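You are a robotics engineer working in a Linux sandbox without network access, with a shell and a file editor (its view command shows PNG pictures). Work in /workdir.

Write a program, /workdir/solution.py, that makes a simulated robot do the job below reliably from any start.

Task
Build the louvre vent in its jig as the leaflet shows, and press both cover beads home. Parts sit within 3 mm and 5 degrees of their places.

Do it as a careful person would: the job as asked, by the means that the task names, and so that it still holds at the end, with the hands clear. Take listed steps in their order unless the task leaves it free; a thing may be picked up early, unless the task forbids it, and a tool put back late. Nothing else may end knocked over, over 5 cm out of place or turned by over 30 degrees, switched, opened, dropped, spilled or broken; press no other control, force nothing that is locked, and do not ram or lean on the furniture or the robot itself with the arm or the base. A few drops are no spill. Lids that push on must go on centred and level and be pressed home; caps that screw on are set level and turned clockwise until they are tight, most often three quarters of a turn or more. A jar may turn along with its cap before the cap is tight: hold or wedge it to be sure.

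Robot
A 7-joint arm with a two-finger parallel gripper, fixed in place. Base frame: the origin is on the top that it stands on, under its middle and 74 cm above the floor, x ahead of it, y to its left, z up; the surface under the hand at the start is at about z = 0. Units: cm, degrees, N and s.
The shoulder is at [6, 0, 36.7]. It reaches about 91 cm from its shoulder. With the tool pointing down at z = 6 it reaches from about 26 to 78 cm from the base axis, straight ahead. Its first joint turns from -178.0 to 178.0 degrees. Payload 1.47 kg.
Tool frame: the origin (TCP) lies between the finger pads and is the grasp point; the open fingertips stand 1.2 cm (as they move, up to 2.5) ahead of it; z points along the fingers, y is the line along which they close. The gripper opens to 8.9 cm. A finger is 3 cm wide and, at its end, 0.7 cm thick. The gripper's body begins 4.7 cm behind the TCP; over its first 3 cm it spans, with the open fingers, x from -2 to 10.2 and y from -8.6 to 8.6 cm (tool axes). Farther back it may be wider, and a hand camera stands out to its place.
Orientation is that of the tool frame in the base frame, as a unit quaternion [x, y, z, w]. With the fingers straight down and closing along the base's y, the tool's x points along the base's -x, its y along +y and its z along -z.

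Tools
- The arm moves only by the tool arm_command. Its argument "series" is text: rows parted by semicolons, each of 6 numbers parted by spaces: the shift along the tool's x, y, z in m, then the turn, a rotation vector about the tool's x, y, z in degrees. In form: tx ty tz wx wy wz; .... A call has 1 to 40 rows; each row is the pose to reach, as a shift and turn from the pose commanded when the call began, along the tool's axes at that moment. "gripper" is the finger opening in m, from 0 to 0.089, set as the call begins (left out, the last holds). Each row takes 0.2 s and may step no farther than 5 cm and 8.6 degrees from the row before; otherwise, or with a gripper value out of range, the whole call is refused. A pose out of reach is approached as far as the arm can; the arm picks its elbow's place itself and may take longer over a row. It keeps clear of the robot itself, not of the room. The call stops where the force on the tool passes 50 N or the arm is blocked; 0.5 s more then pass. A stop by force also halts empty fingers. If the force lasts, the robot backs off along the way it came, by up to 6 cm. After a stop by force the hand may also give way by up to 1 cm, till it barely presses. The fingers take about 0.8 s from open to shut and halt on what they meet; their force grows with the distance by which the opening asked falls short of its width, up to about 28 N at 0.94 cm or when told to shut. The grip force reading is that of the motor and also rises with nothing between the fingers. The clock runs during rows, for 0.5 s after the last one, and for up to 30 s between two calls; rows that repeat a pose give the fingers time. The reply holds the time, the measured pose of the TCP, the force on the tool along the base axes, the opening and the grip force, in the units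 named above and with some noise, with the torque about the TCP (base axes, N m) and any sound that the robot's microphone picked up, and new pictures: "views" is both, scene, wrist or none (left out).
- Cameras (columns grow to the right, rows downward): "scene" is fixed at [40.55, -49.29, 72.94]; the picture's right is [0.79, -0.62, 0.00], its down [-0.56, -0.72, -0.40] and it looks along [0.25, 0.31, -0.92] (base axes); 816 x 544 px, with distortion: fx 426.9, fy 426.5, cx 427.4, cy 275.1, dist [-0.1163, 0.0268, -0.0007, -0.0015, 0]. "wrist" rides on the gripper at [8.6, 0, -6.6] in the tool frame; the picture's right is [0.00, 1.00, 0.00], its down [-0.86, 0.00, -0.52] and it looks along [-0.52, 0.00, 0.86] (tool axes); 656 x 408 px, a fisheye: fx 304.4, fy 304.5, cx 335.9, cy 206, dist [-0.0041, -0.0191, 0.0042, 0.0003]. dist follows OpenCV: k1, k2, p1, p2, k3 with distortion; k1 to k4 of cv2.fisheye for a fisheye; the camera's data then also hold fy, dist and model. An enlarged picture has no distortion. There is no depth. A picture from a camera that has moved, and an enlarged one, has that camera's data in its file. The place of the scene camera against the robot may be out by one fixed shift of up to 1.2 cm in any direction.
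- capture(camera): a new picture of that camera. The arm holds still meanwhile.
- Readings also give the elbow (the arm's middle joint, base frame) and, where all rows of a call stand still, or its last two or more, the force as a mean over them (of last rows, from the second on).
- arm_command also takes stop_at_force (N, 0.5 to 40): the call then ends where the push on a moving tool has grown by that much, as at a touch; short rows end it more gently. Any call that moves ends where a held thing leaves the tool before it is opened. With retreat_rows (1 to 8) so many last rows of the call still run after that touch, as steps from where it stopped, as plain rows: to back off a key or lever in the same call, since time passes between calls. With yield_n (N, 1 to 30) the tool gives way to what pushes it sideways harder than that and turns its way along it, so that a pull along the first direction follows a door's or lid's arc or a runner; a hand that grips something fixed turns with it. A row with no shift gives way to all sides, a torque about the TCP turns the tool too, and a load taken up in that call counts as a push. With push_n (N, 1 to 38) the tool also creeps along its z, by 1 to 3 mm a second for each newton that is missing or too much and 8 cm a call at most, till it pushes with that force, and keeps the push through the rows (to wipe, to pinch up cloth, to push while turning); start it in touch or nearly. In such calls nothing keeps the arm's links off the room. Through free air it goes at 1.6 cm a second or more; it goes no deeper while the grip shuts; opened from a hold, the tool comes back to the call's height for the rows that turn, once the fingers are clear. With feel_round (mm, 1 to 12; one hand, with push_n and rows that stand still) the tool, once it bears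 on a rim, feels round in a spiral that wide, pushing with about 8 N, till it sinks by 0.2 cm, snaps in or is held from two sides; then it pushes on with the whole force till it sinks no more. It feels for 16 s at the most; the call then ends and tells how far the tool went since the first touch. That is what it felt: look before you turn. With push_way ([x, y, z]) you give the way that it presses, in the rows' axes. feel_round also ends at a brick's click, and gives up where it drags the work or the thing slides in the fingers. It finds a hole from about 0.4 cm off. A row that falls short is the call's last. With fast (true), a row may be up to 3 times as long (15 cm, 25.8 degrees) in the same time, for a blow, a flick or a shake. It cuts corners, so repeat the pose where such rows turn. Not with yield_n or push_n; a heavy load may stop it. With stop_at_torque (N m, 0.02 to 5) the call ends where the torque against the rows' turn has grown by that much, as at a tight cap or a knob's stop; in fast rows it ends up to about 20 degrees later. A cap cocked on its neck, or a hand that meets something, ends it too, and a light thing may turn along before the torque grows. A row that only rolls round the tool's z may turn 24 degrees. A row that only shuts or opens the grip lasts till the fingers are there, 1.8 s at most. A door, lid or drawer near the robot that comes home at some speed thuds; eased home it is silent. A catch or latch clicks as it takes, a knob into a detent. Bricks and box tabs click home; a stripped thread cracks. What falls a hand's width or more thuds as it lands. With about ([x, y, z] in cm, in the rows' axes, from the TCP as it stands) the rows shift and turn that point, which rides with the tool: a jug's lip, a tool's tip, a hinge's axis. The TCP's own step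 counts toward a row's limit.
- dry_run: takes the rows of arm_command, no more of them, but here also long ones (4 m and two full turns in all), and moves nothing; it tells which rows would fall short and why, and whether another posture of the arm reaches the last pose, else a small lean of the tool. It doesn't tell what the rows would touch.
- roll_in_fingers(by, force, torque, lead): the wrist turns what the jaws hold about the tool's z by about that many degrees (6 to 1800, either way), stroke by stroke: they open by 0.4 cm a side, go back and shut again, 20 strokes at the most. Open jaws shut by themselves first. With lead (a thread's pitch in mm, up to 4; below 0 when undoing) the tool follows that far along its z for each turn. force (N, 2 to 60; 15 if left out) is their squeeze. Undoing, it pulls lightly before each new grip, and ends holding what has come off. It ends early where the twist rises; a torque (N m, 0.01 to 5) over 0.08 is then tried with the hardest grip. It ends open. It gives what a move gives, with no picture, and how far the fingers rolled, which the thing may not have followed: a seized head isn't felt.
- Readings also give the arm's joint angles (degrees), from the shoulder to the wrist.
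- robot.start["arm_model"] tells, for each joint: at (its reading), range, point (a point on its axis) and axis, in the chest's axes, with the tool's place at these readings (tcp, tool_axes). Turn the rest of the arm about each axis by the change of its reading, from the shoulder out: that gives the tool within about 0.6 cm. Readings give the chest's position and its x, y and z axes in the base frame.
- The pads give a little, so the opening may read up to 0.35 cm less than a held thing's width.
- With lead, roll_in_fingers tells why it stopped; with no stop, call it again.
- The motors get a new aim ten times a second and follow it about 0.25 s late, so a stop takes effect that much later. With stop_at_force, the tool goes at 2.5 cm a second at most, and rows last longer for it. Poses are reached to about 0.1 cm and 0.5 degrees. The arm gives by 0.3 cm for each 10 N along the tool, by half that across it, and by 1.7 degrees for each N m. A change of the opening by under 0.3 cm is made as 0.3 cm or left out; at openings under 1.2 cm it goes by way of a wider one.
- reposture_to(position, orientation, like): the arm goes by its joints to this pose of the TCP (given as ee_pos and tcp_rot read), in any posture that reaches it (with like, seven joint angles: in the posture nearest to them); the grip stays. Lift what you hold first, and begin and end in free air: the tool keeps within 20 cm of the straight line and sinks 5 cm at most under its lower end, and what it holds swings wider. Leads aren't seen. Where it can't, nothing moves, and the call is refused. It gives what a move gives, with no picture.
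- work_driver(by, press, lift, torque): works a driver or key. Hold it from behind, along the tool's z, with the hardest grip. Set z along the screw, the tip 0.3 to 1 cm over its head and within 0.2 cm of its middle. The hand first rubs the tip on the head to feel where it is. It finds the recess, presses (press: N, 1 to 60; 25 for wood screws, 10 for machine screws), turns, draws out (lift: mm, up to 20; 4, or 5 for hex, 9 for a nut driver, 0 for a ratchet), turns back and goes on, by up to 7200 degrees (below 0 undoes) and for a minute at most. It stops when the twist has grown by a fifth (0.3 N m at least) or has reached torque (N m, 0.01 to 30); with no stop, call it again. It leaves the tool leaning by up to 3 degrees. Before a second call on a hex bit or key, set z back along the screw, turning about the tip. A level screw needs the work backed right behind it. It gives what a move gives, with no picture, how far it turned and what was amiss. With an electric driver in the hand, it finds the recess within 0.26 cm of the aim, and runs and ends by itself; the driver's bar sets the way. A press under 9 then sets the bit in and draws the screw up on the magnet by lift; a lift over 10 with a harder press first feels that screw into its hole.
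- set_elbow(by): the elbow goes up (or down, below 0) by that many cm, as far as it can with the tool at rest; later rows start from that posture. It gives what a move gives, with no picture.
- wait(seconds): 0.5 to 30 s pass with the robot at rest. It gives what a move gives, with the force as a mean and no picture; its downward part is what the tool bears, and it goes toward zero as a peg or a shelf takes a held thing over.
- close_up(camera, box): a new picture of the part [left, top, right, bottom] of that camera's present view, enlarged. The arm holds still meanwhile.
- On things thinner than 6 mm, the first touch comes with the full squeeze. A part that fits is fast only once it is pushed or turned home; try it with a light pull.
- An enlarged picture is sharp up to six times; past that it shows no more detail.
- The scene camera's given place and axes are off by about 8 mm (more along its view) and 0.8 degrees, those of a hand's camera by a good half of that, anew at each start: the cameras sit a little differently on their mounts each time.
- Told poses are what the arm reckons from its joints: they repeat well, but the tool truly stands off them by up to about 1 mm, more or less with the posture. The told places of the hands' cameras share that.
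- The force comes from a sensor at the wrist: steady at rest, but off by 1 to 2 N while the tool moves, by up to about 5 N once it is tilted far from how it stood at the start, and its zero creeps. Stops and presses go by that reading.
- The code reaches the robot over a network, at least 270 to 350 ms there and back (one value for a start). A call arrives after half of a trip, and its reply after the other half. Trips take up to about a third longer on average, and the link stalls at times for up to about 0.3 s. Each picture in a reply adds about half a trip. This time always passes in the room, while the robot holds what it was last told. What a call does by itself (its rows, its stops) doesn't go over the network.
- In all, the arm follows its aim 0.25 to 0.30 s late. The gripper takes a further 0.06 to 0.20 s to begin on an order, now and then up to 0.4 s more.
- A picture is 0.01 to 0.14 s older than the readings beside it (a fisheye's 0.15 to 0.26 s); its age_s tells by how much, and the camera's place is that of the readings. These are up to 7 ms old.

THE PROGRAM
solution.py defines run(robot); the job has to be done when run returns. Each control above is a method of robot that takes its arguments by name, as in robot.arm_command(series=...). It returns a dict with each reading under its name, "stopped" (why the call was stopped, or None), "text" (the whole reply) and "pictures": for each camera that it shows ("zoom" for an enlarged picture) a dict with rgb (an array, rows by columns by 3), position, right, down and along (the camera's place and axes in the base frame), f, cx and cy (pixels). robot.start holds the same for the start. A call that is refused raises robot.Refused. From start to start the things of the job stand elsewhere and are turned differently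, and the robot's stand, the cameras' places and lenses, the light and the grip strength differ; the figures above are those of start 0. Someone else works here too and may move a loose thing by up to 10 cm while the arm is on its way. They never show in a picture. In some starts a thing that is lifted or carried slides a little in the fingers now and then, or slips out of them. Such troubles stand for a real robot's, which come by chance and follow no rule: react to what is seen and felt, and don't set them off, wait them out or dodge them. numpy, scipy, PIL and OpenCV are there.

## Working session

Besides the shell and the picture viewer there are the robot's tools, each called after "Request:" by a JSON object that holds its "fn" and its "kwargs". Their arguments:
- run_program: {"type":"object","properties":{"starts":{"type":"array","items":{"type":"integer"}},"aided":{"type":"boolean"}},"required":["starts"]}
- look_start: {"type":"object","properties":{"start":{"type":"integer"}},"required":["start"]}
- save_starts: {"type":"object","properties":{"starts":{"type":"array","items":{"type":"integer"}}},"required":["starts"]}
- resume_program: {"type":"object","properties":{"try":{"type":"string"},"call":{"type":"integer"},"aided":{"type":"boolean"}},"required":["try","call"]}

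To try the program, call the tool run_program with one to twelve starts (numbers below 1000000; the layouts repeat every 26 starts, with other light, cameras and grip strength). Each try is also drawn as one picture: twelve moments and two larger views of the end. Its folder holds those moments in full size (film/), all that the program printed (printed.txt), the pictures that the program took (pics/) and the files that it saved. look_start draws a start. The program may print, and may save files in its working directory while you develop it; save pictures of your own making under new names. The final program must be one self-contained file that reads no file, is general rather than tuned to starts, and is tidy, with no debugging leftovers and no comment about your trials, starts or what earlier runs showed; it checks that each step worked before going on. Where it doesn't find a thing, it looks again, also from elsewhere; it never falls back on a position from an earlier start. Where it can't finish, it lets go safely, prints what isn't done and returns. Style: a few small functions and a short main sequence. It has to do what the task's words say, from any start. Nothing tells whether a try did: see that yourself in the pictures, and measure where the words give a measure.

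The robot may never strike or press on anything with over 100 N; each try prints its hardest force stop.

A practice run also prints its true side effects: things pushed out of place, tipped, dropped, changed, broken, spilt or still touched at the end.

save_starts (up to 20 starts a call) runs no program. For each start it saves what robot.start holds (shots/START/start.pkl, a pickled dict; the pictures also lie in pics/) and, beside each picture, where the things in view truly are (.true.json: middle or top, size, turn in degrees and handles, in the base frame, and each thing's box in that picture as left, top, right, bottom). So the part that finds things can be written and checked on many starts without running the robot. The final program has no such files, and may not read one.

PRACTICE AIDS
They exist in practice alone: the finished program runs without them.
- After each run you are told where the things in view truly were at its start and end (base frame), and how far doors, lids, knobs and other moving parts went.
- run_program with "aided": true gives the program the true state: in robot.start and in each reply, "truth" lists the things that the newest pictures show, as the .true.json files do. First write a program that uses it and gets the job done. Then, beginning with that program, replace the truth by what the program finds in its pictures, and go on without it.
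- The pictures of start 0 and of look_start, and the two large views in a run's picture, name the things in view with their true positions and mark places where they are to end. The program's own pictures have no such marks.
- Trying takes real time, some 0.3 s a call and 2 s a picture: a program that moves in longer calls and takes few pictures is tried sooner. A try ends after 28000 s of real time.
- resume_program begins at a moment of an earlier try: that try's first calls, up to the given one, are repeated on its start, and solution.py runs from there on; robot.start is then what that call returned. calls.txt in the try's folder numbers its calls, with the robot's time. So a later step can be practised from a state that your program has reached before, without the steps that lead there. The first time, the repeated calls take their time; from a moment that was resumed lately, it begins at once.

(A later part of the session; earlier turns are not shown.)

```bash
cd /workdir && cat src/50_plan.py src/70_main.py
```

```text
# ---------------------------------------------------------------- where the parts belong

class Place:
    """A part's place in the vent, and the parts that hold it there.

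    `way` lists the part's offsets from the place on its way in: just above it, in the mouth,
    and on down. `aside` leads from the first of these to a spot where both are in sight.
    `play` is about how far the part may be off and still go in.
    """

    def __init__(self, pose, mates, way, aside, play=0.12):
        self.pose, self.mates, self.way, self.aside, self.play = pose, mates, way, aside, play

    def entry(self):
        return [shift(*self.aside) @ self.pose @ self.way[0]] + [self.pose @ step for step in self.way]


def hand_of(side):
    return 1 if side.shape is SIDES[1] else -1


def spanning(sides, x, z):
    """The frame midway between the near and the far side, at (x, z) of theirs."""
    near, far = (apply(side.pose, [x, 0, z]) for side in sides)
    return shift(*(near + far) / 2) @ turn(z=heading(sides[0].pose))


def side_place(jig, side):
    """A side goes in with its left end first, and is led down along the jig's two walls."""
    hand, tilt = hand_of(side), shift(z=-4) @ turn(y=-2) @ shift(z=4)
    way = [shift(0.35, 0.3 * hand, 1.9) @ tilt, shift(0.35, 0.3 * hand, 1.05) @ tilt,
           shift(-0.05, 0.3 * hand, 1.05) @ tilt, shift(-0.05, 0.3 * hand, 0.6),
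           shift(-0.02, -0.06 * hand, 0.6), shift(-0.02, -0.04 * hand, -0.03)]
    return Place(jig.pose @ shift(-0.04, -7.12 * hand, 4.8), [jig], way, 4.2 * hand * jig.pose[:3, 1])


def end_place(sides, x):
    return Place(spanning(sides, x, 0) @ turn(z=90), sides, [shift(z=z) for z in (4.3, 3.2, 0)], 0.4 * UP, 0.04)


def slat_place(sides, x):
    """Beside the right end there is no room for the fingers, so that slat is let go early."""
    pose = spanning(sides, x, -1.83) @ turn(y=LEAN) @ shift(z=2.1) @ turn(z=90)
    return Place(pose, sides, [shift(z=z) for z in (5, 3.9, 2.8 * (x == SEATS[0]))], 0.4 * UP)


def bead_place(side):
    way = [shift(z=z) for z in (1.05, 0.5, 0.3)]
    return Place(side.pose @ shift(z=1), [side], way, 4.5 * hand_of(side) * side.pose[:3, 1])


# ---------------------------------------------------------------- planning

# For each kind of part: how deep the fingers may reach down it, and where along it (toward
# the camera) they may take it. The best comes first.
GRIPS = {"side": ((2.4, 1.7), (0, -3, 3, -6, 6)), "end": ((2.4, 1.7), (1, -1, 3.5, -3.5)),
         "slat": ((1.55, 1.1), (1, -1, 3, -3, 4.5, -4.5)), "bead": ((1.1, 0.75), (PEG, 7.5, 0, -PEG, -7.5))}
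PITCHES = range(-45, 46, 15)
PADS = 1.8 * UP  # in the tool's frame
CARRY_HEIGHT = 9.5


def sine(angle):
    return abs(np.sin(np.radians(angle)))


def chance(arm, part, most=5):
    """The more tries a part has taken, the more chance has a say, so that a bad choice is not repeated."""
    return arm.random.uniform(0, min(most, part.tries / 2))


def upper_face(part):
    """Which of the long faces is up; a bead that leans on its pegs counts as lying on its edge."""
    return max((0, 1, -1, 2), key=lambda k: (part.pose @ face(part.shape, k)[0])[2, 2] + 0.25 * (k % 2))


def symmetries(shape):
    """The turns after which a part fits its place as before."""
    spins = EITHER_WAY[:1 if shape.name == "side" else 2]
    return spins + [spin @ rolled(shape, 180) for spin in spins if shape in (END, SLAT)]


class Hold:
    """A way to hold a part from one of its faces.

    `reach` and `grasp` are the tool's poses in the part's frame before and after the fingers shut.
    `bite` tells how much of the part they get, `doubt` how far it may shift as they do.
    """

    def __init__(self, shape, quarters, flip, depth, along, pitch, lean, spin):
        depths, places = GRIPS[shape.name]
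        frame, self.width, height = face(shape, quarters)
        self.penalty = (abs(along - places[0]) / 4 + (pitch / (15 if height < 1.5 else 25)) ** 2
                        + abs(lean) / 8 + 1.5 * (depth < depths[0]))
        self.margin = 0.2 if height > 0.8 else -0.05
        depth -= (1.5 if height < 1.5 else 0.5) * sine(pitch)
        if quarters:
            depth = min(depth + 0.3, height - max(0.08, self.margin + 0.05) - 1.5 * sine(pitch))
        tip = frame @ turn(z=flip) @ shift(along, 0, -depth)
        tool = DOWN @ turn(y=pitch) @ shift(z=-fingertip(self.width))
        in_slot = shape is SLAT and not quarters  # there it tilts till it lies flat on the pads
        pivot = (3.4 - depth) * in_slot
        self.reach = spin @ tip @ shift(z=-pivot) @ turn(x=lean) @ shift(z=pivot) @ tool
        self.grasp = tip @ turn(x=0 if in_slot else lean / 2) @ tool
        self.slack, self.bite = (depth + pivot) * sine(lean), depth + sine(pitch) - self.width / 2 * sine(lean)
        self.back = apply(turn(y=-pitch), -UP)
        doubt = abs(lean) * (not in_slot) * np.array([0, 0.015, 0.01, 0.35, 0, 0])
        self.doubt, self.axes = doubt, [0, 2, 1, 3, 5, 4] if quarters % 2 else list(range(6))

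    def withdrawn(self, tool, distance):
        """The tool's pose drawn back from the face."""
        return tool @ shift(*distance * self.back)

    def sunk(self, held):
        """How much deeper than planned the part lies between the pads, at this pose in the tool's frame."""
        return self.back @ (apply(held @ self.grasp, PADS) - PADS)


def holds(part, quarters, leans, spins):
    """The holds on a face that get enough of the part, and come neither from below nor lying over."""
    depths, places = GRIPS[part.name]
    if part.shape is BEAD and quarters:  # clear of its pegs, and also by an end that will overhang its perch
        places = (7.5, 0, -7.5, 10.7, -10.7)
    choices = [Hold(part.shape, quarters, *choice)
               for choice in product((0, 180), depths, places, PITCHES, leans, spins)]
    return [hold for hold in choices for upward in [part.pose[2] @ hold.reach]
            if hold.bite > 0.25 and abs(upward[1]) < 0.85 and upward[2] < 0.1]


def raised(pose, part):
    """The part's pose lifted to the carrying height."""
    return shift(z=max(0, CARRY_HEIGHT - part.corners(pose)[:, 2].min())) @ pose


def exits(part, boxes):
    """A few ways for a part from where it lies to the carrying height.

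    It comes free where it scrapes least, straight up or along one of its own axes; then it may go out sideways.
    """
    points = skin(part.shape.boxes, 0.5)

    def scrape(way, margin):
        gaps = distances(np.array([apply(pose, points) for pose in path(way, 0.7)]), boxes)
        return np.maximum(margin - gaps, 0).sum(1).max()

    axes = [axis for axis in (*part.pose[:3, :3].T, *-part.pose[:3, :3].T) if 0.15 < axis[2] < 0.98]
    lows = [shift(*step) @ part.pose for step in [2.1 * UP] + [far * axis for far in (2.1, 4) for axis in axes]]
    low = min(lows, key=lambda low: scrape([part.pose, low], 0) + scrape([low], 0.3) / 3 + (low is not lows[0]))
    outs = [shift(*apply(turn(z=heading(low) + angle), [distance, 0, 0])) @ low
            for distance, angle in [(0, 0), *product((3, 6, 9, 13), range(0, 360, 45))]]
    ways, least = ([part.pose, low, out, raised(out, part)] for out in outs), scrape([low], 0.3)
    return list(islice((way for way in ways if scrape(way[1:], 0.3) <= least + 0.1), 4))


def free(poses, boxes, opening, margin):
    return all(clearance(apply(pose, hand_skin(round(opening, 1))), boxes) >= margin for pose in poses)


def passable(arm, way, postures, boxes, opening, margin):
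    """The arm's posture at the end of a way of the tool, or None if it cannot go that way."""
    if free(path(way), boxes, opening, margin) and free(path(way), STAND[:4], opening, 0.99):
        for posture in postures:
            followed = arm.kinematics.follow(posture, path(way))
            if followed is not None and arm.limb_room(followed, boxes).min() > 0.5:
                return followed[-1]


class Plan:
    """How to take a part, and the way on which it is put down again.

    `entries` are the ways to choose from, each a list of the part's poses, with a penalty.
    """

    def __init__(self, arm, scene, part, choices, entries):
        self.arm, self.part, self.boxes = arm, part, scene.boxes(part)
        self.exits = exits(part, self.boxes)
        if choices and entries and self.exits:
            postures, costs = arm.kinematics.postures([part.pose @ hold.reach for hold in choices])
            costs = costs[:, 0] + [hold.penalty + chance(arm, part, 1.5) for hold in choices]
            if len(entries) == 1:
                costs += arm.kinematics.postures([entries[0][0][-1] @ hold.grasp for hold in choices])[1][:, 0]
            for k in np.argsort(costs)[:np.isfinite(costs).sum()]:
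                self.hold = choices[k]
                if self.can_pick(postures[k]) and self.can_place(entries):
                    return
        raise NoWay("there is no way to take it from where it lies")

    def can_pick(self, postures):
        arm, hold, tool = self.arm, self.hold, self.part.pose @ self.hold.reach
        if clearance(apply(inv(hold.grasp), skin(self.part.shape.boxes, 1)), BODY) < 0.6:
            return False
        for gap in (0.7, 0.35):
            self.opening, way = hold.width + 2 * (gap + hold.slack), [tool, hold.withdrawn(tool, 8)]
            self.pick_posture = passable(arm, way, postures, self.boxes, self.opening, hold.margin)
            for way in self.exits if self.pick_posture is not None else []:
                self.exit = [pose @ hold.reach for pose in way]
                if passable(arm, self.exit, [self.pick_posture], self.boxes, hold.width, hold.margin) is not None:
                    return True
        return False

    def can_place(self, entries):
        arm, grasp, opening = self.arm, self.hold.grasp, self.hold.width + 0.7
        entries = [(entry, penalty) for entry, penalty in entries if free([entry[-1] @ grasp], self.boxes, opening, 0)]
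        if entries:
            postures, costs = arm.kinematics.postures([entry[-1] @ grasp for entry, _ in entries])
            costs = costs[:, 0] + [penalty + chance(arm, self.part) for _, penalty in entries]
            for k in np.argsort(costs)[:np.isfinite(costs).sum()]:
                self.entry = [raised(entries[k][0][0], self.part), *entries[k][0]]
                way = [pose @ grasp for pose in self.entry[::-1]]
                way.insert(0, self.hold.withdrawn(way[0], 8))
                self.place_posture = passable(arm, way, postures[k], self.boxes, opening, 0)
                if self.place_posture is not None:
                    return True
        return False


def plan_to_place(arm, scene, part, place):
    """A plan that takes a part by its top straight to its place."""
    leans = (0, -7, 7, -13, 13) if part.shape is SLAT else (0,)
    choices = [] if part.shape is BEAD and upper_face(part) else holds(part, 0, leans, symmetries(part.shape))
    return Plan(arm, scene, part, choices, [(place.entry(), 0)])


def perches(scene, part, length, width):
    """Where a part may be put down for a new grip: frames under the middle of a free patch of this size.

    A slat goes in the rack. A bead needs room for its pegs: it goes on the vent's ends, on its sides or on the rests.
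    """
    patch = skin([box(-length / 2, length / 2, -width / 2, width / 2, 0.2, 14)], 1)
    if part.shape is SLAT:
        patch, play = skin([box(-length / 2, length / 2, -1, 1, 1.4, 14)], 0.5), (12.4 - length) / 2
        frames = [scene.jig @ slot @ shift(along)
                  for slot in SLOTS for along in ((-play, 0, play) if play > 0 else (0,))]
    elif part.shape is BEAD:
        slope = 4 * any(bead.state == "built in" for bead in scene.named("bead"))
        frames = [shift(-0.3, across, 4.8) for across in (-2.5, 0, 2.5)]
        frames += [shift(at, 8.2, 4.8) @ turn(x=-slope) @ shift(y=across - 8.2) @ turn(z=90)
                   for at in (-8.8, *SEATS - 0.3) for across in (-4.3, -2, 0, 2, 4.3)]
        frames += [shift(at, 5, 1.1) @ turn(z=90) for at in (-38.5, -36.5, -34.5)]
        frames = [scene.jig @ frame for frame in frames if norm((scene.jig @ frame)[:2, 3] - SHOULDER) < 60]
    else:
        frames = [shift(*SHOULDER) @ turn(z=bearing) @ shift(reach) @ turn(z=yaw) for bearing, reach, yaw
                  in product(range(-100, 101, 10), (30, 38, 46, 54), range(0, 180, 90 if length > width else 45))]
        frames = [frame for frame in frames if scene.on_bench(apply(frame, patch), 3).all()]
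    boxes = scene.boxes(part)
    return [frame @ spin for frame in frames if clearance(apply(frame, patch), boxes) > 0 for spin in EITHER_WAY]


def descent(pose, penalty, scene):
    return [shift(z=1.6) @ pose, pose], penalty + norm(pose[:2, 3] - scene.jig[:2, 3]) / 40


def plan_to_perch(arm, scene, part):
    """A plan that puts a part down upright within easy reach.

    A bead that has rolled over is turned back by a quarter at a time. It is let go leaning on an edge,
    so little that it settles on the face beside it.
    """
    bead = part.shape is BEAD
    up, entries = upper_face(part) * bead, []
    frames = perches(scene, part, *part.shape.size[:2] + ((0, 1.8) if bead else (2, 7)))
    for quarters in (1, -1) if up == 2 else (0,):
        frame, width, depth = face(part.shape, quarters)
        tipping = np.degrees(np.arctan2(width, depth))
        for perch, share in product(frames, (-0.75, -0.55, 0.55, 0.75) if up else (0,)):
            edge = np.copysign(width / 2, share)
            pose = perch @ shift(y=-edge) @ turn(x=share * tipping) @ shift(0, edge, depth) @ inv(frame)
            entries.append(descent(pose, abs(share) * 3, scene))
    return Plan(arm, scene, part, holds(part, up, range(-24, 25, 8), symmetries(part.shape)[::2]), entries)


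def plan_to_stand(arm, scene, part):
    """A plan that stands a fallen part on its end, with its top face turned where the hand can take it."""
    (length, _, height), patch = part.shape.size, 4 if part.shape is SLAT else 14
    frames = sorted(perches(scene, part, patch, patch), key=lambda frame: norm(frame[:2, 3] - scene.jig[:2, 3]))[:300]
    if not frames or part.shape is BEAD:
        raise NoWay("it cannot be stood on its end")
    regrip, costs = shift(z=length / 2 + 3.5) @ turn(y=60) @ DOWN @ turn(z=180), 0
    for back in (0, 10):
        postures, cost = arm.kinematics.postures([frame @ shift(back) @ regrip for frame in frames])
        costs += np.minimum(cost[:, 0], 5) + 5 * (arm.room(postures[:, 0], scene.boxes(part)) < 1.5)
    entries = [descent(frames[k] @ shift(z=length / 2) @ turn(y=90) @ spin @ shift(z=height / 2), costs[k], scene)
               for k in np.argsort(costs)[:100] for spin in EITHER_WAY]
    return Plan(arm, scene, part, holds(part, upper_face(part), (0, -10, 10), EITHER_WAY[:1]), entries)


def slides(scene, part):
    """Shifts of a part on the level, each with a penalty: the best are free and lead to a roomy, handy spot."""
    points, boxes = skin(part.boxes(), 1) + 0.25 * UP, scene.boxes(part)
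    around = part.middle() + skin([box(-7, 7, -7, 7, 0.3, 12)], 2)
    tight, by_card = min(0, clearance(points, boxes)) - 0.1, min(0.5, clearance(points, scene.card) - 0.05)
    for distance, angle in product((4, 8, 13), range(0, 360, 30)):
        way = apply(turn(z=heading(part.pose) + angle), [distance, 0, 0])
        swept = points + np.linspace(0, 1, 2 * distance)[:, None, None] * way
        if clearance(swept, scene.card) >= by_card and scene.on_bench(part.middle() + way, 10):
            blocked = distances(swept, boxes).min(1) < tight
            crowded = (distances(around + way, boxes) < 0).mean() + (distances(swept[-1] + UP, boxes) < 1).mean()
            remote = abs(norm((part.middle() + way)[:2] - SHOULDER) - 42)
            yield shift(*way), 30 * np.maximum.accumulate(blocked).mean() + 20 * crowded + remote / 4


def plan_to_drag(arm, scene, part):
    """How to drag a part that cannot be gripped: the tool's pose with the fingertips on it, a posture and the shift."""
    top, boxes = part.pose @ face(part.shape, upper_face(part))[0], scene.boxes(part)
    goals, penalties = [], []
    for along, yaw, pitch in product((-0.38, -0.2, 0, 0.2, 0.38), range(0, 360, 30), range(-60, 61, 15)):
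        spot = shift(*apply(top, [along * part.shape.size[0], 0, 0])) @ turn(z=yaw)
        goals.append(spot @ DOWN @ turn(y=pitch) @ shift(1.5 * np.sign(pitch), 0, -fingertip(0)))
        penalties.append((pitch / 30) ** 2 + 2 * abs(along) + chance(arm, part))
    choices = sorted(slides(scene, part), key=lambda choice: choice[1] + chance(arm, part))[:6]
    for k, posture in arm.ranked(goals, penalties):
        for slide, _ in choices:
            way = [goals[k] @ shift(z=-7), goals[k], slide @ goals[k], slide @ goals[k] @ shift(z=-7)]
            start = passable(arm, way[::-1], [posture], boxes, 0, 0.1)
            if start is not None:
                return goals[k], start, slide
    raise NoWay("there is no way to take it from where it lies")


# ---------------------------------------------------------------- the job

def build(scene, fitter):
    """The leaflet's steps: the sides, the ends, the slats from right to left, the beads."""
    for _ in range(2):
        fitter.build_in(scene.named("side"), lambda side: side_place(Part(JIG, scene.jig), side))
    sides = sorted(scene.named("side"), key=hand_of, reverse=True)
    for x in (SOCKET, -SOCKET):
        fitter.build_in(scene.named("end"), lambda _: end_place(sides, x))
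    for x in SEATS:
        fitter.build_in(scene.named("slat"), lambda _: slat_place(sides, x))
    for bead in scene.named("bead"):
        scene.locate(bead)
    beads = sorted(scene.named("bead"), key=lambda bead: bead.pose[2, 2])
    for side in sides:
        fitter.build_in(beads, lambda _: bead_place(side))


def run(robot):
    arm = Arm(robot)
    scene = Scene(robot, arm)
    fitter = Fitter(arm, scene)
    try:
        scene.survey()
        build(scene, fitter)
        print("The vent is built and both beads have snapped home.")
    except (Trouble, robot.Refused) as trouble:
        left = ", ".join(part.name for part in scene.parts if part.state != "built in")
        print(f"The vent is not finished: {trouble}. Not built in: {left}.")
    with suppress(Trouble, robot.Refused):
        fitter.let_go()
```

```bash
cd /workdir && cat src/00_head.py src/10_shapes.py src/20_arm.py
```

```text
"""Builds the louvre vent in its jig: two sides, two ends, six slats, two cover beads.

Lengths are in cm, angles in degrees, poses are 4x4 matrices. The jig's frame has x to the
right (toward the slat rack), y away from the robot and z up. A part's frame lies in the
middle of its top face, with x along it and y across it.
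"""
from contextlib import suppress
from functools import cache
from itertools import compress, islice, product

import cv2
import numpy as np
from scipy.optimize import least_squares
from scipy.spatial.transform import Rotation

inv = np.linalg.inv
norm = np.linalg.norm


class Trouble(Exception):
    """A step did not work out."""


class NoWay(Trouble):
    """A part cannot be found, or cannot be reached in the way that is needed."""


# ---------------------------------------------------------------- frames

def shift(x=0.0, y=0.0, z=0.0):
    pose = np.eye(4)
    pose[:3, 3] = x, y, z
    return pose


def turn(x=0.0, y=0.0, z=0.0):
    """The rotation by the vector (x, y, z)."""
    pose = np.eye(4)
    pose[:3, :3] = Rotation.from_rotvec([x, y, z], degrees=True).as_matrix()
    return pose


def offset(six):
    return shift(*six[:3]) @ turn(*six[3:])


def difference(a, b):
    """The shift and rotation vector that lead from pose a to pose b, in a's axes."""
    d = inv(a) @ b
    return np.r_[d[:3, 3], Rotation.from_matrix(d[:3, :3]).as_rotvec(degrees=True)]


def path(poses, spacing=2.0):
    """The poses with others filled in on the straight ways between them."""
    filled = [poses[0]]
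    for a, b in zip(poses, poses[1:]):
        d = difference(a, b)
        n = int(max(1, np.ceil(norm(d[:3]) / spacing), np.ceil(norm(d[3:]) / 8)))
        filled += [a @ offset(d * k / n) for k in range(1, n + 1)]
    return filled


def apply(pose, points):
    return np.asarray(points) @ pose[:3, :3].T + pose[:3, 3]


def heading(pose):
    return np.degrees(np.arctan2(pose[1, 0], pose[0, 0]))


# ---------------------------------------------------------------- boxes

def box(x0, x1, y0, y1, z0, z1):
    """A box as the pose of its middle and its half sizes."""
    low, high = np.array([x0, y0, z0]), np.array([x1, y1, z1])
    return shift(*(low + high) / 2), abs(high - low) / 2


def moved(pose, boxes, grow=0.0):
    return [(pose @ middle, half + grow) for middle, half in boxes]


def skin(boxes, spacing):
    """Points all over the faces of boxes."""
    points = []
    for middle, half in boxes:
        axes = [np.linspace(-1, 1, 1 + int(np.ceil(2 * h / spacing))) for h in half]
        grid = np.stack(np.meshgrid(*axes), -1).reshape(-1, 3)
        points.append(apply(middle, grid[abs(grid).max(1) == 1] * half))
    return np.vstack(points)


def distances(points, boxes, most=3.0):
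    """Each point's distance to the nearest box, up to a most; below 0 inside one."""
    flat = points.reshape(-1, 3)
    low, high, least = flat.min(0), flat.max(0), np.full(len(flat), most)
    for middle, half in boxes:
        span = abs(middle[:3, :3]) @ half
        if np.maximum(low - middle[:3, 3] - span, middle[:3, 3] - span - high).max() < most:
            out = abs(middle[:3, :3].T @ (flat - middle[:3, 3]).T) - half[:, None]
            least = np.minimum(least, norm(np.maximum(out, 0), axis=0) + np.minimum(out.max(0), 0))
    return least.reshape(points.shape[:-1])


def clearance(points, boxes):
    return distances(points, boxes, 1.0).min()


def passage(eye, rays, middles, half):
    """Where rays (columns) from the eye enter and leave a box, or each of many, in multiples of their length."""
    axes = np.swapaxes(middles[..., :3, :3], -1, -2)
    pace = 1 / (axes @ rays + 1e-9)
    nearest, spread = axes @ (middles[..., :3, 3:] - eye[:, None]) * pace, half[:, None] * abs(pace)
    return (nearest - spread).max(-2), (nearest + spread).min(-2)


def free_run(eye, rays, boxes):
    """How far each of the rays goes till it meets one of the boxes."""
    run = np.full(rays.shape[1], 1e3)
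    for middle, half in boxes:
        enter, leave = passage(eye, rays, middle, half)
        run = np.where((0 < enter) & (enter < leave), np.minimum(run, enter), run)
    return run


def hidden(eye, points, boxes):
    return free_run(eye, (points - eye).T, boxes) < 1


# ---------------------------------------------------------------- the kit's shapes

UP = np.array([0.0, 0.0, 1.0])
LEAN = 40
SEATS = 3.1 * np.arange(2.5, -3, -1)
SOCKET, PEG, FLOOR = 11.2, 4.65, 0.75


def unit(vectors):
    return vectors / norm(vectors, axis=-1, keepdims=True)


def level(corners, z):
    return np.array([[x, y, z] for x, y in corners])


def rectangle(x, y, z):
    return level([(x, y), (-x, y), (-x, -y), (x, -y)], z)


def circle(x, y, z, radius):
    angles = np.radians(np.arange(0, 360, 22.5))
    return level(zip(x + radius * np.cos(angles), y + radius * np.sin(angles)), z)


def mark(corners, face=UP):
    """A line on a face, as edges: their two ends and the normals of the two faces there."""
    return [(a, b, face, face) for a, b in zip(corners, corners[1:])]


def loft(*rings):
    """The edges of a body, from its counter-clockwise sections, top first."""
    walls = [unit(np.cross(low - high, np.roll(high, -1, 0) - high))
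             for high, low in zip(rings, rings[1:])]
    faces, edges = [0 * rings[0] + UP, *walls, 0 * rings[0] - UP], []
    for ring, above, below in zip(rings, faces, faces[1:]):
        edges += zip(ring, np.roll(ring, -1, 0), above, below)
    for high, low, wall in zip(rings, rings[1:], walls):
        edges += zip(high, low, np.roll(wall, 1, 0), wall)
    return edges


def prism(corners, top, bottom):
    return loft(level(corners, top), level(corners, bottom))


def bevelled(x, y, height, bevel):
    return loft(rectangle(x - bevel, y - bevel, 0), rectangle(x, y, -bevel),
                rectangle(x, y, bevel - height), rectangle(x - bevel, y - bevel, -height))


def rim(x, y, z, radius):
    ring = circle(x, y, z, radius)
    return mark([*ring, ring[0]])


class Shape:
    """A thing's edges, sampled for fitting to pictures, and boxes that it fills."""

    def __init__(self, name, tint, size, edges, boxes, spacing=0.06, gaps=()):
        self.name, self.tint, self.size, self.boxes = name, tint, np.array(size), boxes
        samples = []
        for a, b, *faces in edges:
            count = max(2, int(norm(np.subtract(b, a)) / spacing))
            step = np.subtract(b, a) / count
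            samples += [[a + k * step, step, *faces] for k in range(1, count)]
        self.corners = np.array(list(product((-0.5, 0.5), (-0.5, 0.5), (-1, 0)))) * self.size
        self.samples = np.array([sample for sample in samples if not gaps or clearance(sample[0], gaps) > 0])


def side_shape(hand):
    """A side whose slats lean toward +x and whose grooves open toward hand * y."""
    socket = np.array([(0.495, 1.1), (0.675, 0.35), (-0.675, 0.35), (-0.495, 1.1)])
    edges = prism([(12.7, 1.1), *socket + (SOCKET, 0), *socket - (SOCKET, 0), (-12.7, 1.1),
                   (-12.7, -1.1), (12.7, -1.1)], 0, -4)
    edges += rim(PEG, 0, 0, 0.322) + rim(-PEG, 0, 0, 0.322)
    slope = np.tan(np.radians(LEAN))
    for x in SEATS:
        edges += mark(level([(x + 0.99, 1.1), (x + 0.99, 0.45), (x + 1.9, 0.45)], 0))
        for wall in (x + 1.11, x + 1.96):
            edges += mark([(wall - z * slope, 1.1, -z) for z in (0.4, 3)], (0, 1, 0))
    mouths = [box(x + 0.95, x + 2.1, 1, 1.2, -0.1, 0.1) for x in SEATS]
    cores = [(-12.7, 12.7, -1.1, 0.35), (-10.5, 10.5, 0.35, 1.1), (11.9, 12.7, 0.35, 1.1),
             (-12.7, -11.9, 0.35, 1.1)]
    shape = Shape("side", "wood", (25.4, 2.2, 4), edges,
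                  [box(a, b, hand * c, hand * d, -4, 0) for a, b, c, d in cores], gaps=mouths)
    shape.samples[..., 1] *= hand
    return shape


def end_shape():
    half = np.array([(5.98, -0.9), (5.98, -0.45), (6.7, -0.64), (6.7, 0.64), (5.98, 0.45), (5.98, 0.9)])
    return Shape("end", "wood", (13.4, 1.8, 4), prism([*half, *-half], 0, -4),
                 [box(-5.98, 5.98, -0.9, 0.9, -4, 0), box(-6.7, 6.7, -0.5, 0.5, -4, 0)])


def jig_shape():
    wall = np.array([(8, -10.4), (15, -10.4), (15, 10.4), (8, 10.4), (8, 8.23), (12.76, 8.23),
                     (12.76, -8.23), (8, -8.23)])
    edges = prism(wall, 1.62, FLOOR) + prism(-wall, 1.62, FLOOR)
    edges += loft(rectangle(15, 10.4, FLOOR), rectangle(15, 10.4, 0.05))
    edges += loft(rectangle(10.08, 5.92, 1.15), rectangle(10.08, 5.92, FLOOR))
    boxes, seams = [box(-15, 15, -10.4, 10.4, 0, FLOOR), box(-10.08, 10.08, -5.92, 5.92, 0, 1.15)], []
    for x, y in product((-1, 1), (-1, 1)):
        edges += rim(13.91 * x, 9.31 * y, 1.7, 0.335)
        boxes += [box(12.76 * x, 15 * x, 0, 10.4 * y, 0, 1.62), box(8 * x, 15 * x, 8.23 * y, 10.4 * y, 0, 1.62)]
        seams += [box(14.9 * x, 16 * x, 0, 11 * y, 0.6, 0.9), box(8 * x, 16 * x, 10.3 * y, 11 * y, 0.6, 0.9)]
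    return Shape("jig", "grey", (30, 20.8, 0), edges, boxes, 0.12, seams)


SIDES = {hand: side_shape(hand) for hand in (-1, 1)}
PLAIN_SIDE = Shape("side", "wood", (25.4, 2.2, 4), loft(rectangle(12.7, 1.1, 0), rectangle(12.7, 1.1, -4)),
                   [box(-12.7, 12.7, -1.1, 1.1, -4, 0)])
END, JIG = end_shape(), jig_shape()
BEAD = Shape("bead", "bead", (25.4, 2.2, 1), bevelled(12.7, 1.1, 1, 0.1),
             [box(-12.6, 12.6, -1.03, 1.03, -0.95, -0.05)])
PEG_TIPS = np.array([(-PEG, 0, -1.7), (PEG, 0, -1.7)])
SLAT = Shape("slat", "slat", (13.2, 0.6, 4), bevelled(6.6, 0.3, 4, 0.13),
             [box(-6.5, 6.5, -0.22, 0.22, -3.92, -0.08)])
LEAFLET = Shape("leaflet", "other", (42, 19.3, 26.5), loft(rectangle(21, 0.15, 26.5), rectangle(21, 9.65, 0)),
                [(shift(y=9.65 * s) @ turn(x=20 * s) @ shift(y=-1.5 * s, z=14.1), np.array([21, 1.5, 14]))
                 for s in (-1, 1)], 0.5)

# What is screwed to the bench beside the jig, the wall behind it and the space over its top, in the jig's frame.
SLOTS = [shift(21.8 + 3.5 * k, 5, 0.5) @ turn(z=90) for k in range(6)]
RACK = [box(max(19.2, 18.7 + 3.5 * k), min(41.9, 21.4 + 3.5 * k), -3.2, 13.2, 0, 1.7) for k in range(7)]
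RESTS = [box(-40.6, -32.4, y - 0.8, y + 0.8, 0, 1.1) for y in (-3.5, 13.5)]
WALL = box(-150, 150, 33.5, 60, 0, 150)
OVER_BENCH = box(-61.5, 61.5, -44.5, 35.5, -30, 30)


# ---------------------------------------------------------------- the robot's shape

DOWN = turn(x=180)
SHOULDER = np.array([6.0, 0.0])
GIVE = 0.03  # cm for each newton along the tool
POLE = box(-12.5, -6.5, 14.5, 20.5, 10, 100)
STAND = [box(-13.6, 13.6, -12.8, 21.8, 7, 10), box(-8, 8, -8, 8, 0, 7),
         box(-1, 12.5, -6.5, 6.5, 10, 28), box(-2, 14, -8, 8, 28, 44), POLE,
         *[(turn(z=angle), np.array([12, 4, 2])) for angle in range(0, 180, 36)]]
BENCH = box(-150, 150, -150, 150, -20, 0)
BODY = [box(-2.2, 2.2, -5.3, 5.3, -9, -4.7), box(-3.8, 3.8, -5.3, 5.3, -16, -9),
        box(-4.5, 4.5, -4.5, 4.5, -29, -16), box(-6.5, -2, -2, 2, -12, -6),
        box(7, 11, -2.3, 2.3, -10, -5.6), box(3, 8, -0.7, 0.7, -13.5, -9)]


def fingertip(opening):
    """How far the fingertips stand ahead of the TCP."""
    return np.sqrt(36 - ((opening - 1.5) / 2) ** 2) - 3.53


def finger_boxes(opening):
    tip, pad = fingertip(opening), opening / 2
    steps = [(1.5, 0, 0.7, 1.8, 0), (1.5, 0, 1.3, 3.7, 1.8), (1.6, 0, 2.3, 5.2, 3.7),
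             (1.6, 0, 3.4, 6.2, 5.2), (1.2, 0, 4.9, 8.5, 6.2)]
    return [box(-x, x, s * (pad + a), s * min(pad + b, 8.6), tip - back, tip - front)
            for x, a, b, back, front in steps for s in (-1, 1)]


def hand_boxes(opening):
    return finger_boxes(opening) + BODY


@cache
def hand_skin(opening):
    return np.vstack([skin(finger_boxes(opening), 0.8), skin(BODY, 1.6)])


# ---------------------------------------------------------------- kinematics

class Kinematics:
    """The arm's joints, for many postures at once."""

    def __init__(self, start):
        model, chest = start["arm_model"], np.array(start["chest position"])
        self.zero, self.range = np.array(model["at"]), np.array(model["range"])
        self.points, axes = np.array(model["point"]) + chest, np.array(model["axis"])
        self.axes = axes / norm(axes, axis=1, keepdims=True)
        self.tool = shift(*(model["tcp"] + chest))
        self.tool[:3, :3] = Rotation.from_matrix(np.transpose(model["tool_axes"])).as_matrix()

    def forward(self, postures):
        """The tool's poses, and a point on and the direction of each joint's axis."""
        poses = np.tile(np.eye(4), (len(postures), 1, 1))
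        points, axes = [], []
        for point, axis, angles in zip(self.points, self.axes, (postures - self.zero).T):
            points.append(poses[:, :3, :3] @ point + poses[:, :3, 3])
            axes.append(poses[:, :3, :3] @ axis)
            joint = np.tile(np.eye(4), (len(postures), 1, 1))
            joint[:, :3, :3] = Rotation.from_rotvec(np.outer(np.radians(angles), axis)).as_matrix()
            joint[:, :3, 3] = point - joint[:, :3, :3] @ point
            poses = poses @ joint
        return poses @ self.tool, np.stack(points, 1), np.stack(axes, 1)

    def solve(self, goals, postures, rounds=40):
        """Postures near the given ones that reach the goals, and how awkward each is."""
        low, high = self.range[:, 0] + 4, self.range[:, 1] - 4
        postures = np.clip(postures, low, high)
        for _ in range(rounds):
            poses, points, axes = self.forward(postures)
            twist = Rotation.from_matrix(goals[:, :3, :3] @ poses[:, :3, :3].transpose(0, 2, 1))
            error = np.hstack([goals[:, :3, 3] - poses[:, :3, 3], 20 * twist.as_rotvec()])
            rates = np.concatenate([np.cross(axes, poses[:, None, :3, 3] - points), 20 * axes], 2)
            ease = np.clip(np.minimum(postures - low, high - postures) / 15, 0.05, 1)
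            ease[:, 2] *= 0.3
            eased = rates * ease[..., None]
            step = eased @ np.linalg.solve(rates.transpose(0, 2, 1) @ eased + 0.5 * np.eye(6),
                                           error[..., None])
            step = np.degrees(step[..., 0])
            step *= np.minimum(1, 15 / (abs(step).max(1, keepdims=True) + 1e-9))
            postures = np.clip(postures + step, low, high)
        return postures, np.where(abs(error).max(1) < 0.05, self.awkwardness(postures), np.inf)

    def awkwardness(self, postures):
        """Grows near a joint's limit, a stretched or a folded elbow, or a straight wrist."""
        room = np.minimum(postures - self.range[:, 0], self.range[:, 1] - postures)
        return (np.clip(1 - room / 14, 0, 1).sum(1) * 3 + abs(postures[:, 2]) / 60
                + abs(postures[:, 4]) / 120 + np.clip((55 - postures[:, 3]) / 10, 0, 4)
                + np.clip((postures[:, 3] - 152) / 4, 0, 4) + np.clip(1 - abs(postures[:, 5]) / 14, 0, 1))

    def postures(self, goals):
        """For each goal a few elbow-up postures with their awkwardness, the handiest first."""
        goals, seeds = np.array(goals), []
        for goal in goals:
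            wrist = goal[:2, 3] - 24 * goal[:2, 2] - SHOULDER
            bearing = np.degrees(np.arctan2(wrist[1], wrist[0]))
            for twist in (0, -100, 100):
                roll = (bearing - heading(goal) - twist + 180) % 360 - 180
                seeds.append([bearing, 10, 0, 130, twist, 40, roll])
        postures, cost = self.solve(np.repeat(goals, 3, 0), np.array(seeds))
        order = cost.reshape(-1, 3).argsort(1) + 3 * np.arange(len(goals))[:, None]
        return postures[order], cost[order]

    def follow(self, posture, goals):
        """The postures along a way of the tool, or None where the arm cannot follow it."""
        postures = [posture]
        for goal in goals:
            found, cost = self.solve(goal[None], postures[-1][None], 15)
            if not np.isfinite(cost[0]):
                return None
            postures.append(found[0])
        return np.array(postures)


# ---------------------------------------------------------------- moving the arm

LEVERS = np.radians([55, 55, 40, 45, 25, 30, 14])  # about how far the hand goes for a degree of each joint
SCATTER = np.array([20, 20, 0, 20, 15, 25, 50])  # how far off the direct way a detour is sought
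FOLDED = np.array([180, 180, 180, 150, 180, 110, 180])  # up to here the arm stays clear of itself


def between(a, b, spacing):
    """Postures on the straight way from one to another."""
    return np.linspace(a, b, 2 + int(norm((b - a) * LEVERS) / spacing))


class Arm:
    """The robot's controls, in terms of poses in the base frame."""

    def __init__(self, robot):
        self.robot, self.kinematics = robot, Kinematics(robot.start)
        self.load, self.snaps, self.balked, self.random = [], 0, False, np.random.default_rng(0)
        self.note(robot.start)
        self.aim = self.tcp

    def note(self, reply):
        self.tcp = shift(*reply["ee_pos"])
        self.tcp[:3, :3] = Rotation.from_quat(reply["tcp_rot"]).as_matrix()
        self.joints, self.opening = np.array(reply["joint angles"]), reply["gripper_width"]
        self.stopped = reply["stopped"] or reply.get("out of reach, approached as far as the arm can")
        self.snaps += "snap" in reply["text"].partition("heard:")[2]

    def rows(self, poses, **options):
        """Passes through the poses, one in each row; tells whether it got to the last."""
        for first in range(0, len(poses), 40):
            some = poses[first:first + 40]
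            rows = [difference(self.aim, pose) / [100, 100, 100, 1, 1, 1] for pose in some]
            series = "; ".join(" ".join(f"{v:.6f}" for v in row) for row in rows)
            self.note(self.robot.arm_command(series=series, **options))
            if self.stopped:
                self.aim = min(path([self.aim] + some, 0.04), key=lambda pose: norm(pose - self.tcp))
                return False
            self.aim = some[-1]
        return True

    def line(self, goals, spacing=2.0, **options):
        """Goes straight from goal to goal."""
        return self.rows(path([self.aim, *goals], spacing)[1:] + [goals[-1]], **options)

    def move(self, *goals):
        if not self.line(goals):
            raise Trouble(f"the hand was stopped ({self.stopped})")

    def back_off(self, *goals):
        """Goes back into free air. A stop may have shifted the pose that rows count from, so that is set anew."""
        self.move(*goals)
        self.swing(self.aim, self.joints)

    def touch(self, goals, force=6, spacing=0.3):
        """Feels its way through the goals; tells how far short of the last the tool has stayed."""
        self.line(goals, spacing, stop_at_force=force)
        return norm(difference(self.tcp, goals[-1])[:3])

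    def press(self, force):
        """Pushes straight down from a touch: part of the way by a slow move, so that it comes on gently."""
        self.line([shift(z=-GIVE * force / 2) @ self.aim], 0.15)
        self.rows([self.aim] * 7, push_n=force, push_way=(-UP @ self.aim[:3, :3]).tolist())
        self.aim = shift(z=-GIVE * force) @ self.tcp

    def grip(self, opening):
        self.rows([self.aim] * 3, gripper=min(opening, 8.9) / 100)

    def rest(self):
        self.note(self.robot.wait(seconds=0.5))

    def limb_room(self, postures, boxes):
        """How much room the forearm and the elbow have in each of the postures."""
        joints = self.kinematics.forward(postures)[1]
        forearm = joints[:, 5] + np.linspace(0, 0.8, 5)[:, None, None] * (joints[:, 3] - joints[:, 5])
        return np.minimum(distances(forearm, boxes, 9).min(0) - 5.5, distances(joints[:, 2], [POLE], 12) - 9)

    def room(self, postures, boxes):
        """How much room the arm, the hand and its load have in each of the postures."""
        hand = skin(hand_boxes(self.opening) + self.load, 2.5)
        points = np.array([apply(pose, hand) for pose in self.kinematics.forward(postures)[0]])
        return np.minimum(distances(points, boxes).min(1), self.limb_room(postures, boxes))

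    def ranked(self, goals, penalties):
        """The reachable goals' numbers, each with a posture, the handiest first."""
        postures, costs = self.kinematics.postures(goals)
        costs += abs(postures - self.joints).max(2) / 200 + np.array(penalties)[:, None]
        for k, seed in zip(*np.unravel_index(np.argsort(costs, None), costs.shape)):
            if np.isfinite(costs[k, seed]):
                yield k, postures[k, seed]

    def swings_freely(self, a, b, boxes):
        """Whether the arm keeps its distance between two postures; near a tight one it may keep less."""
        room = self.room(between(a, b, 2), boxes)
        growth = 0.2 * np.arange(len(room)) - 0.5
        needed = np.minimum(room[0] + growth, room[-1] + growth[::-1])
        return (room >= np.clip(needed, min(0.5, room[0], room[-1]), 2)).all()

    def route(self, posture, boxes):
        """A chain of free swings to a posture.

        Where one is not enough, or the robot has balked at the last way, trees of them grow from both ends.
        """
        if not self.balked and self.swings_freely(self.joints, posture, boxes):
            return [self.joints, posture]
        trees, (low, high) = ([[self.joints]], [[posture]]), self.kinematics.range.T
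        for scale in np.linspace(0.3, 2, 1000):
            stop = self.joints + self.random.uniform() * (posture - self.joints)
            stop = np.clip(stop + scale * self.random.normal(0, SCATTER), low + 10, np.minimum(high - 10, FOLDED))
            if self.room(stop[None], boxes) > 2.5:
                chains = [min(tree, key=lambda chain: norm((chain[-1] - stop) * LEVERS)) for tree in trees]
                linked = [self.swings_freely(chain[-1], stop, boxes) for chain in chains]
                if all(linked):
                    chain = chains[0] + [stop] + chains[1][::-1]
                    return chain if self.balked else self.shortened(chain, boxes)
                for tree, chain in compress(zip(trees, chains), linked):
                    tree.append(chain + [stop])
        raise Trouble("there is no free way for the hand")

    def shortened(self, chain, boxes):
        if len(chain) < 3:
            return chain
        skip = next((k for k in range(len(chain) - 1, 1, -1) if self.swings_freely(chain[0], chain[k], boxes)), 1)
        return chain[:1] + self.shortened(chain[skip:], boxes)

    def travel(self, goal, posture, boxes):
        """Swings the tool through free air to a goal, in the given posture."""
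        route = self.route(posture, boxes)
        stops = [stop for a, b in zip(route, route[1:]) for stop in between(a, b, 55)[1:]]
        for pose, stop in zip([*self.kinematics.forward(np.array(stops))[0][:-1], goal], stops):
            self.swing(pose, stop)
        self.rest()

    def swing(self, goal, posture):
        """Goes to a goal by the joints or, if the robot refuses that, along the same way by rows."""
        quaternion = Rotation.from_matrix(goal[:3, :3]).as_quat()
        try:
            self.note(self.robot.reposture_to(position=goal[:3, 3].tolist(), like=posture.tolist(),
                                              orientation=quaternion.tolist()))
            self.aim, self.balked = self.tcp if self.stopped else goal, False
        except self.robot.Refused:
            self.balked = not self.line([*self.kinematics.forward(between(self.joints, posture, 3))[0][1:-1], goal])
        if self.stopped:
            raise Trouble(f"the arm was stopped on its way ({self.stopped})")
```

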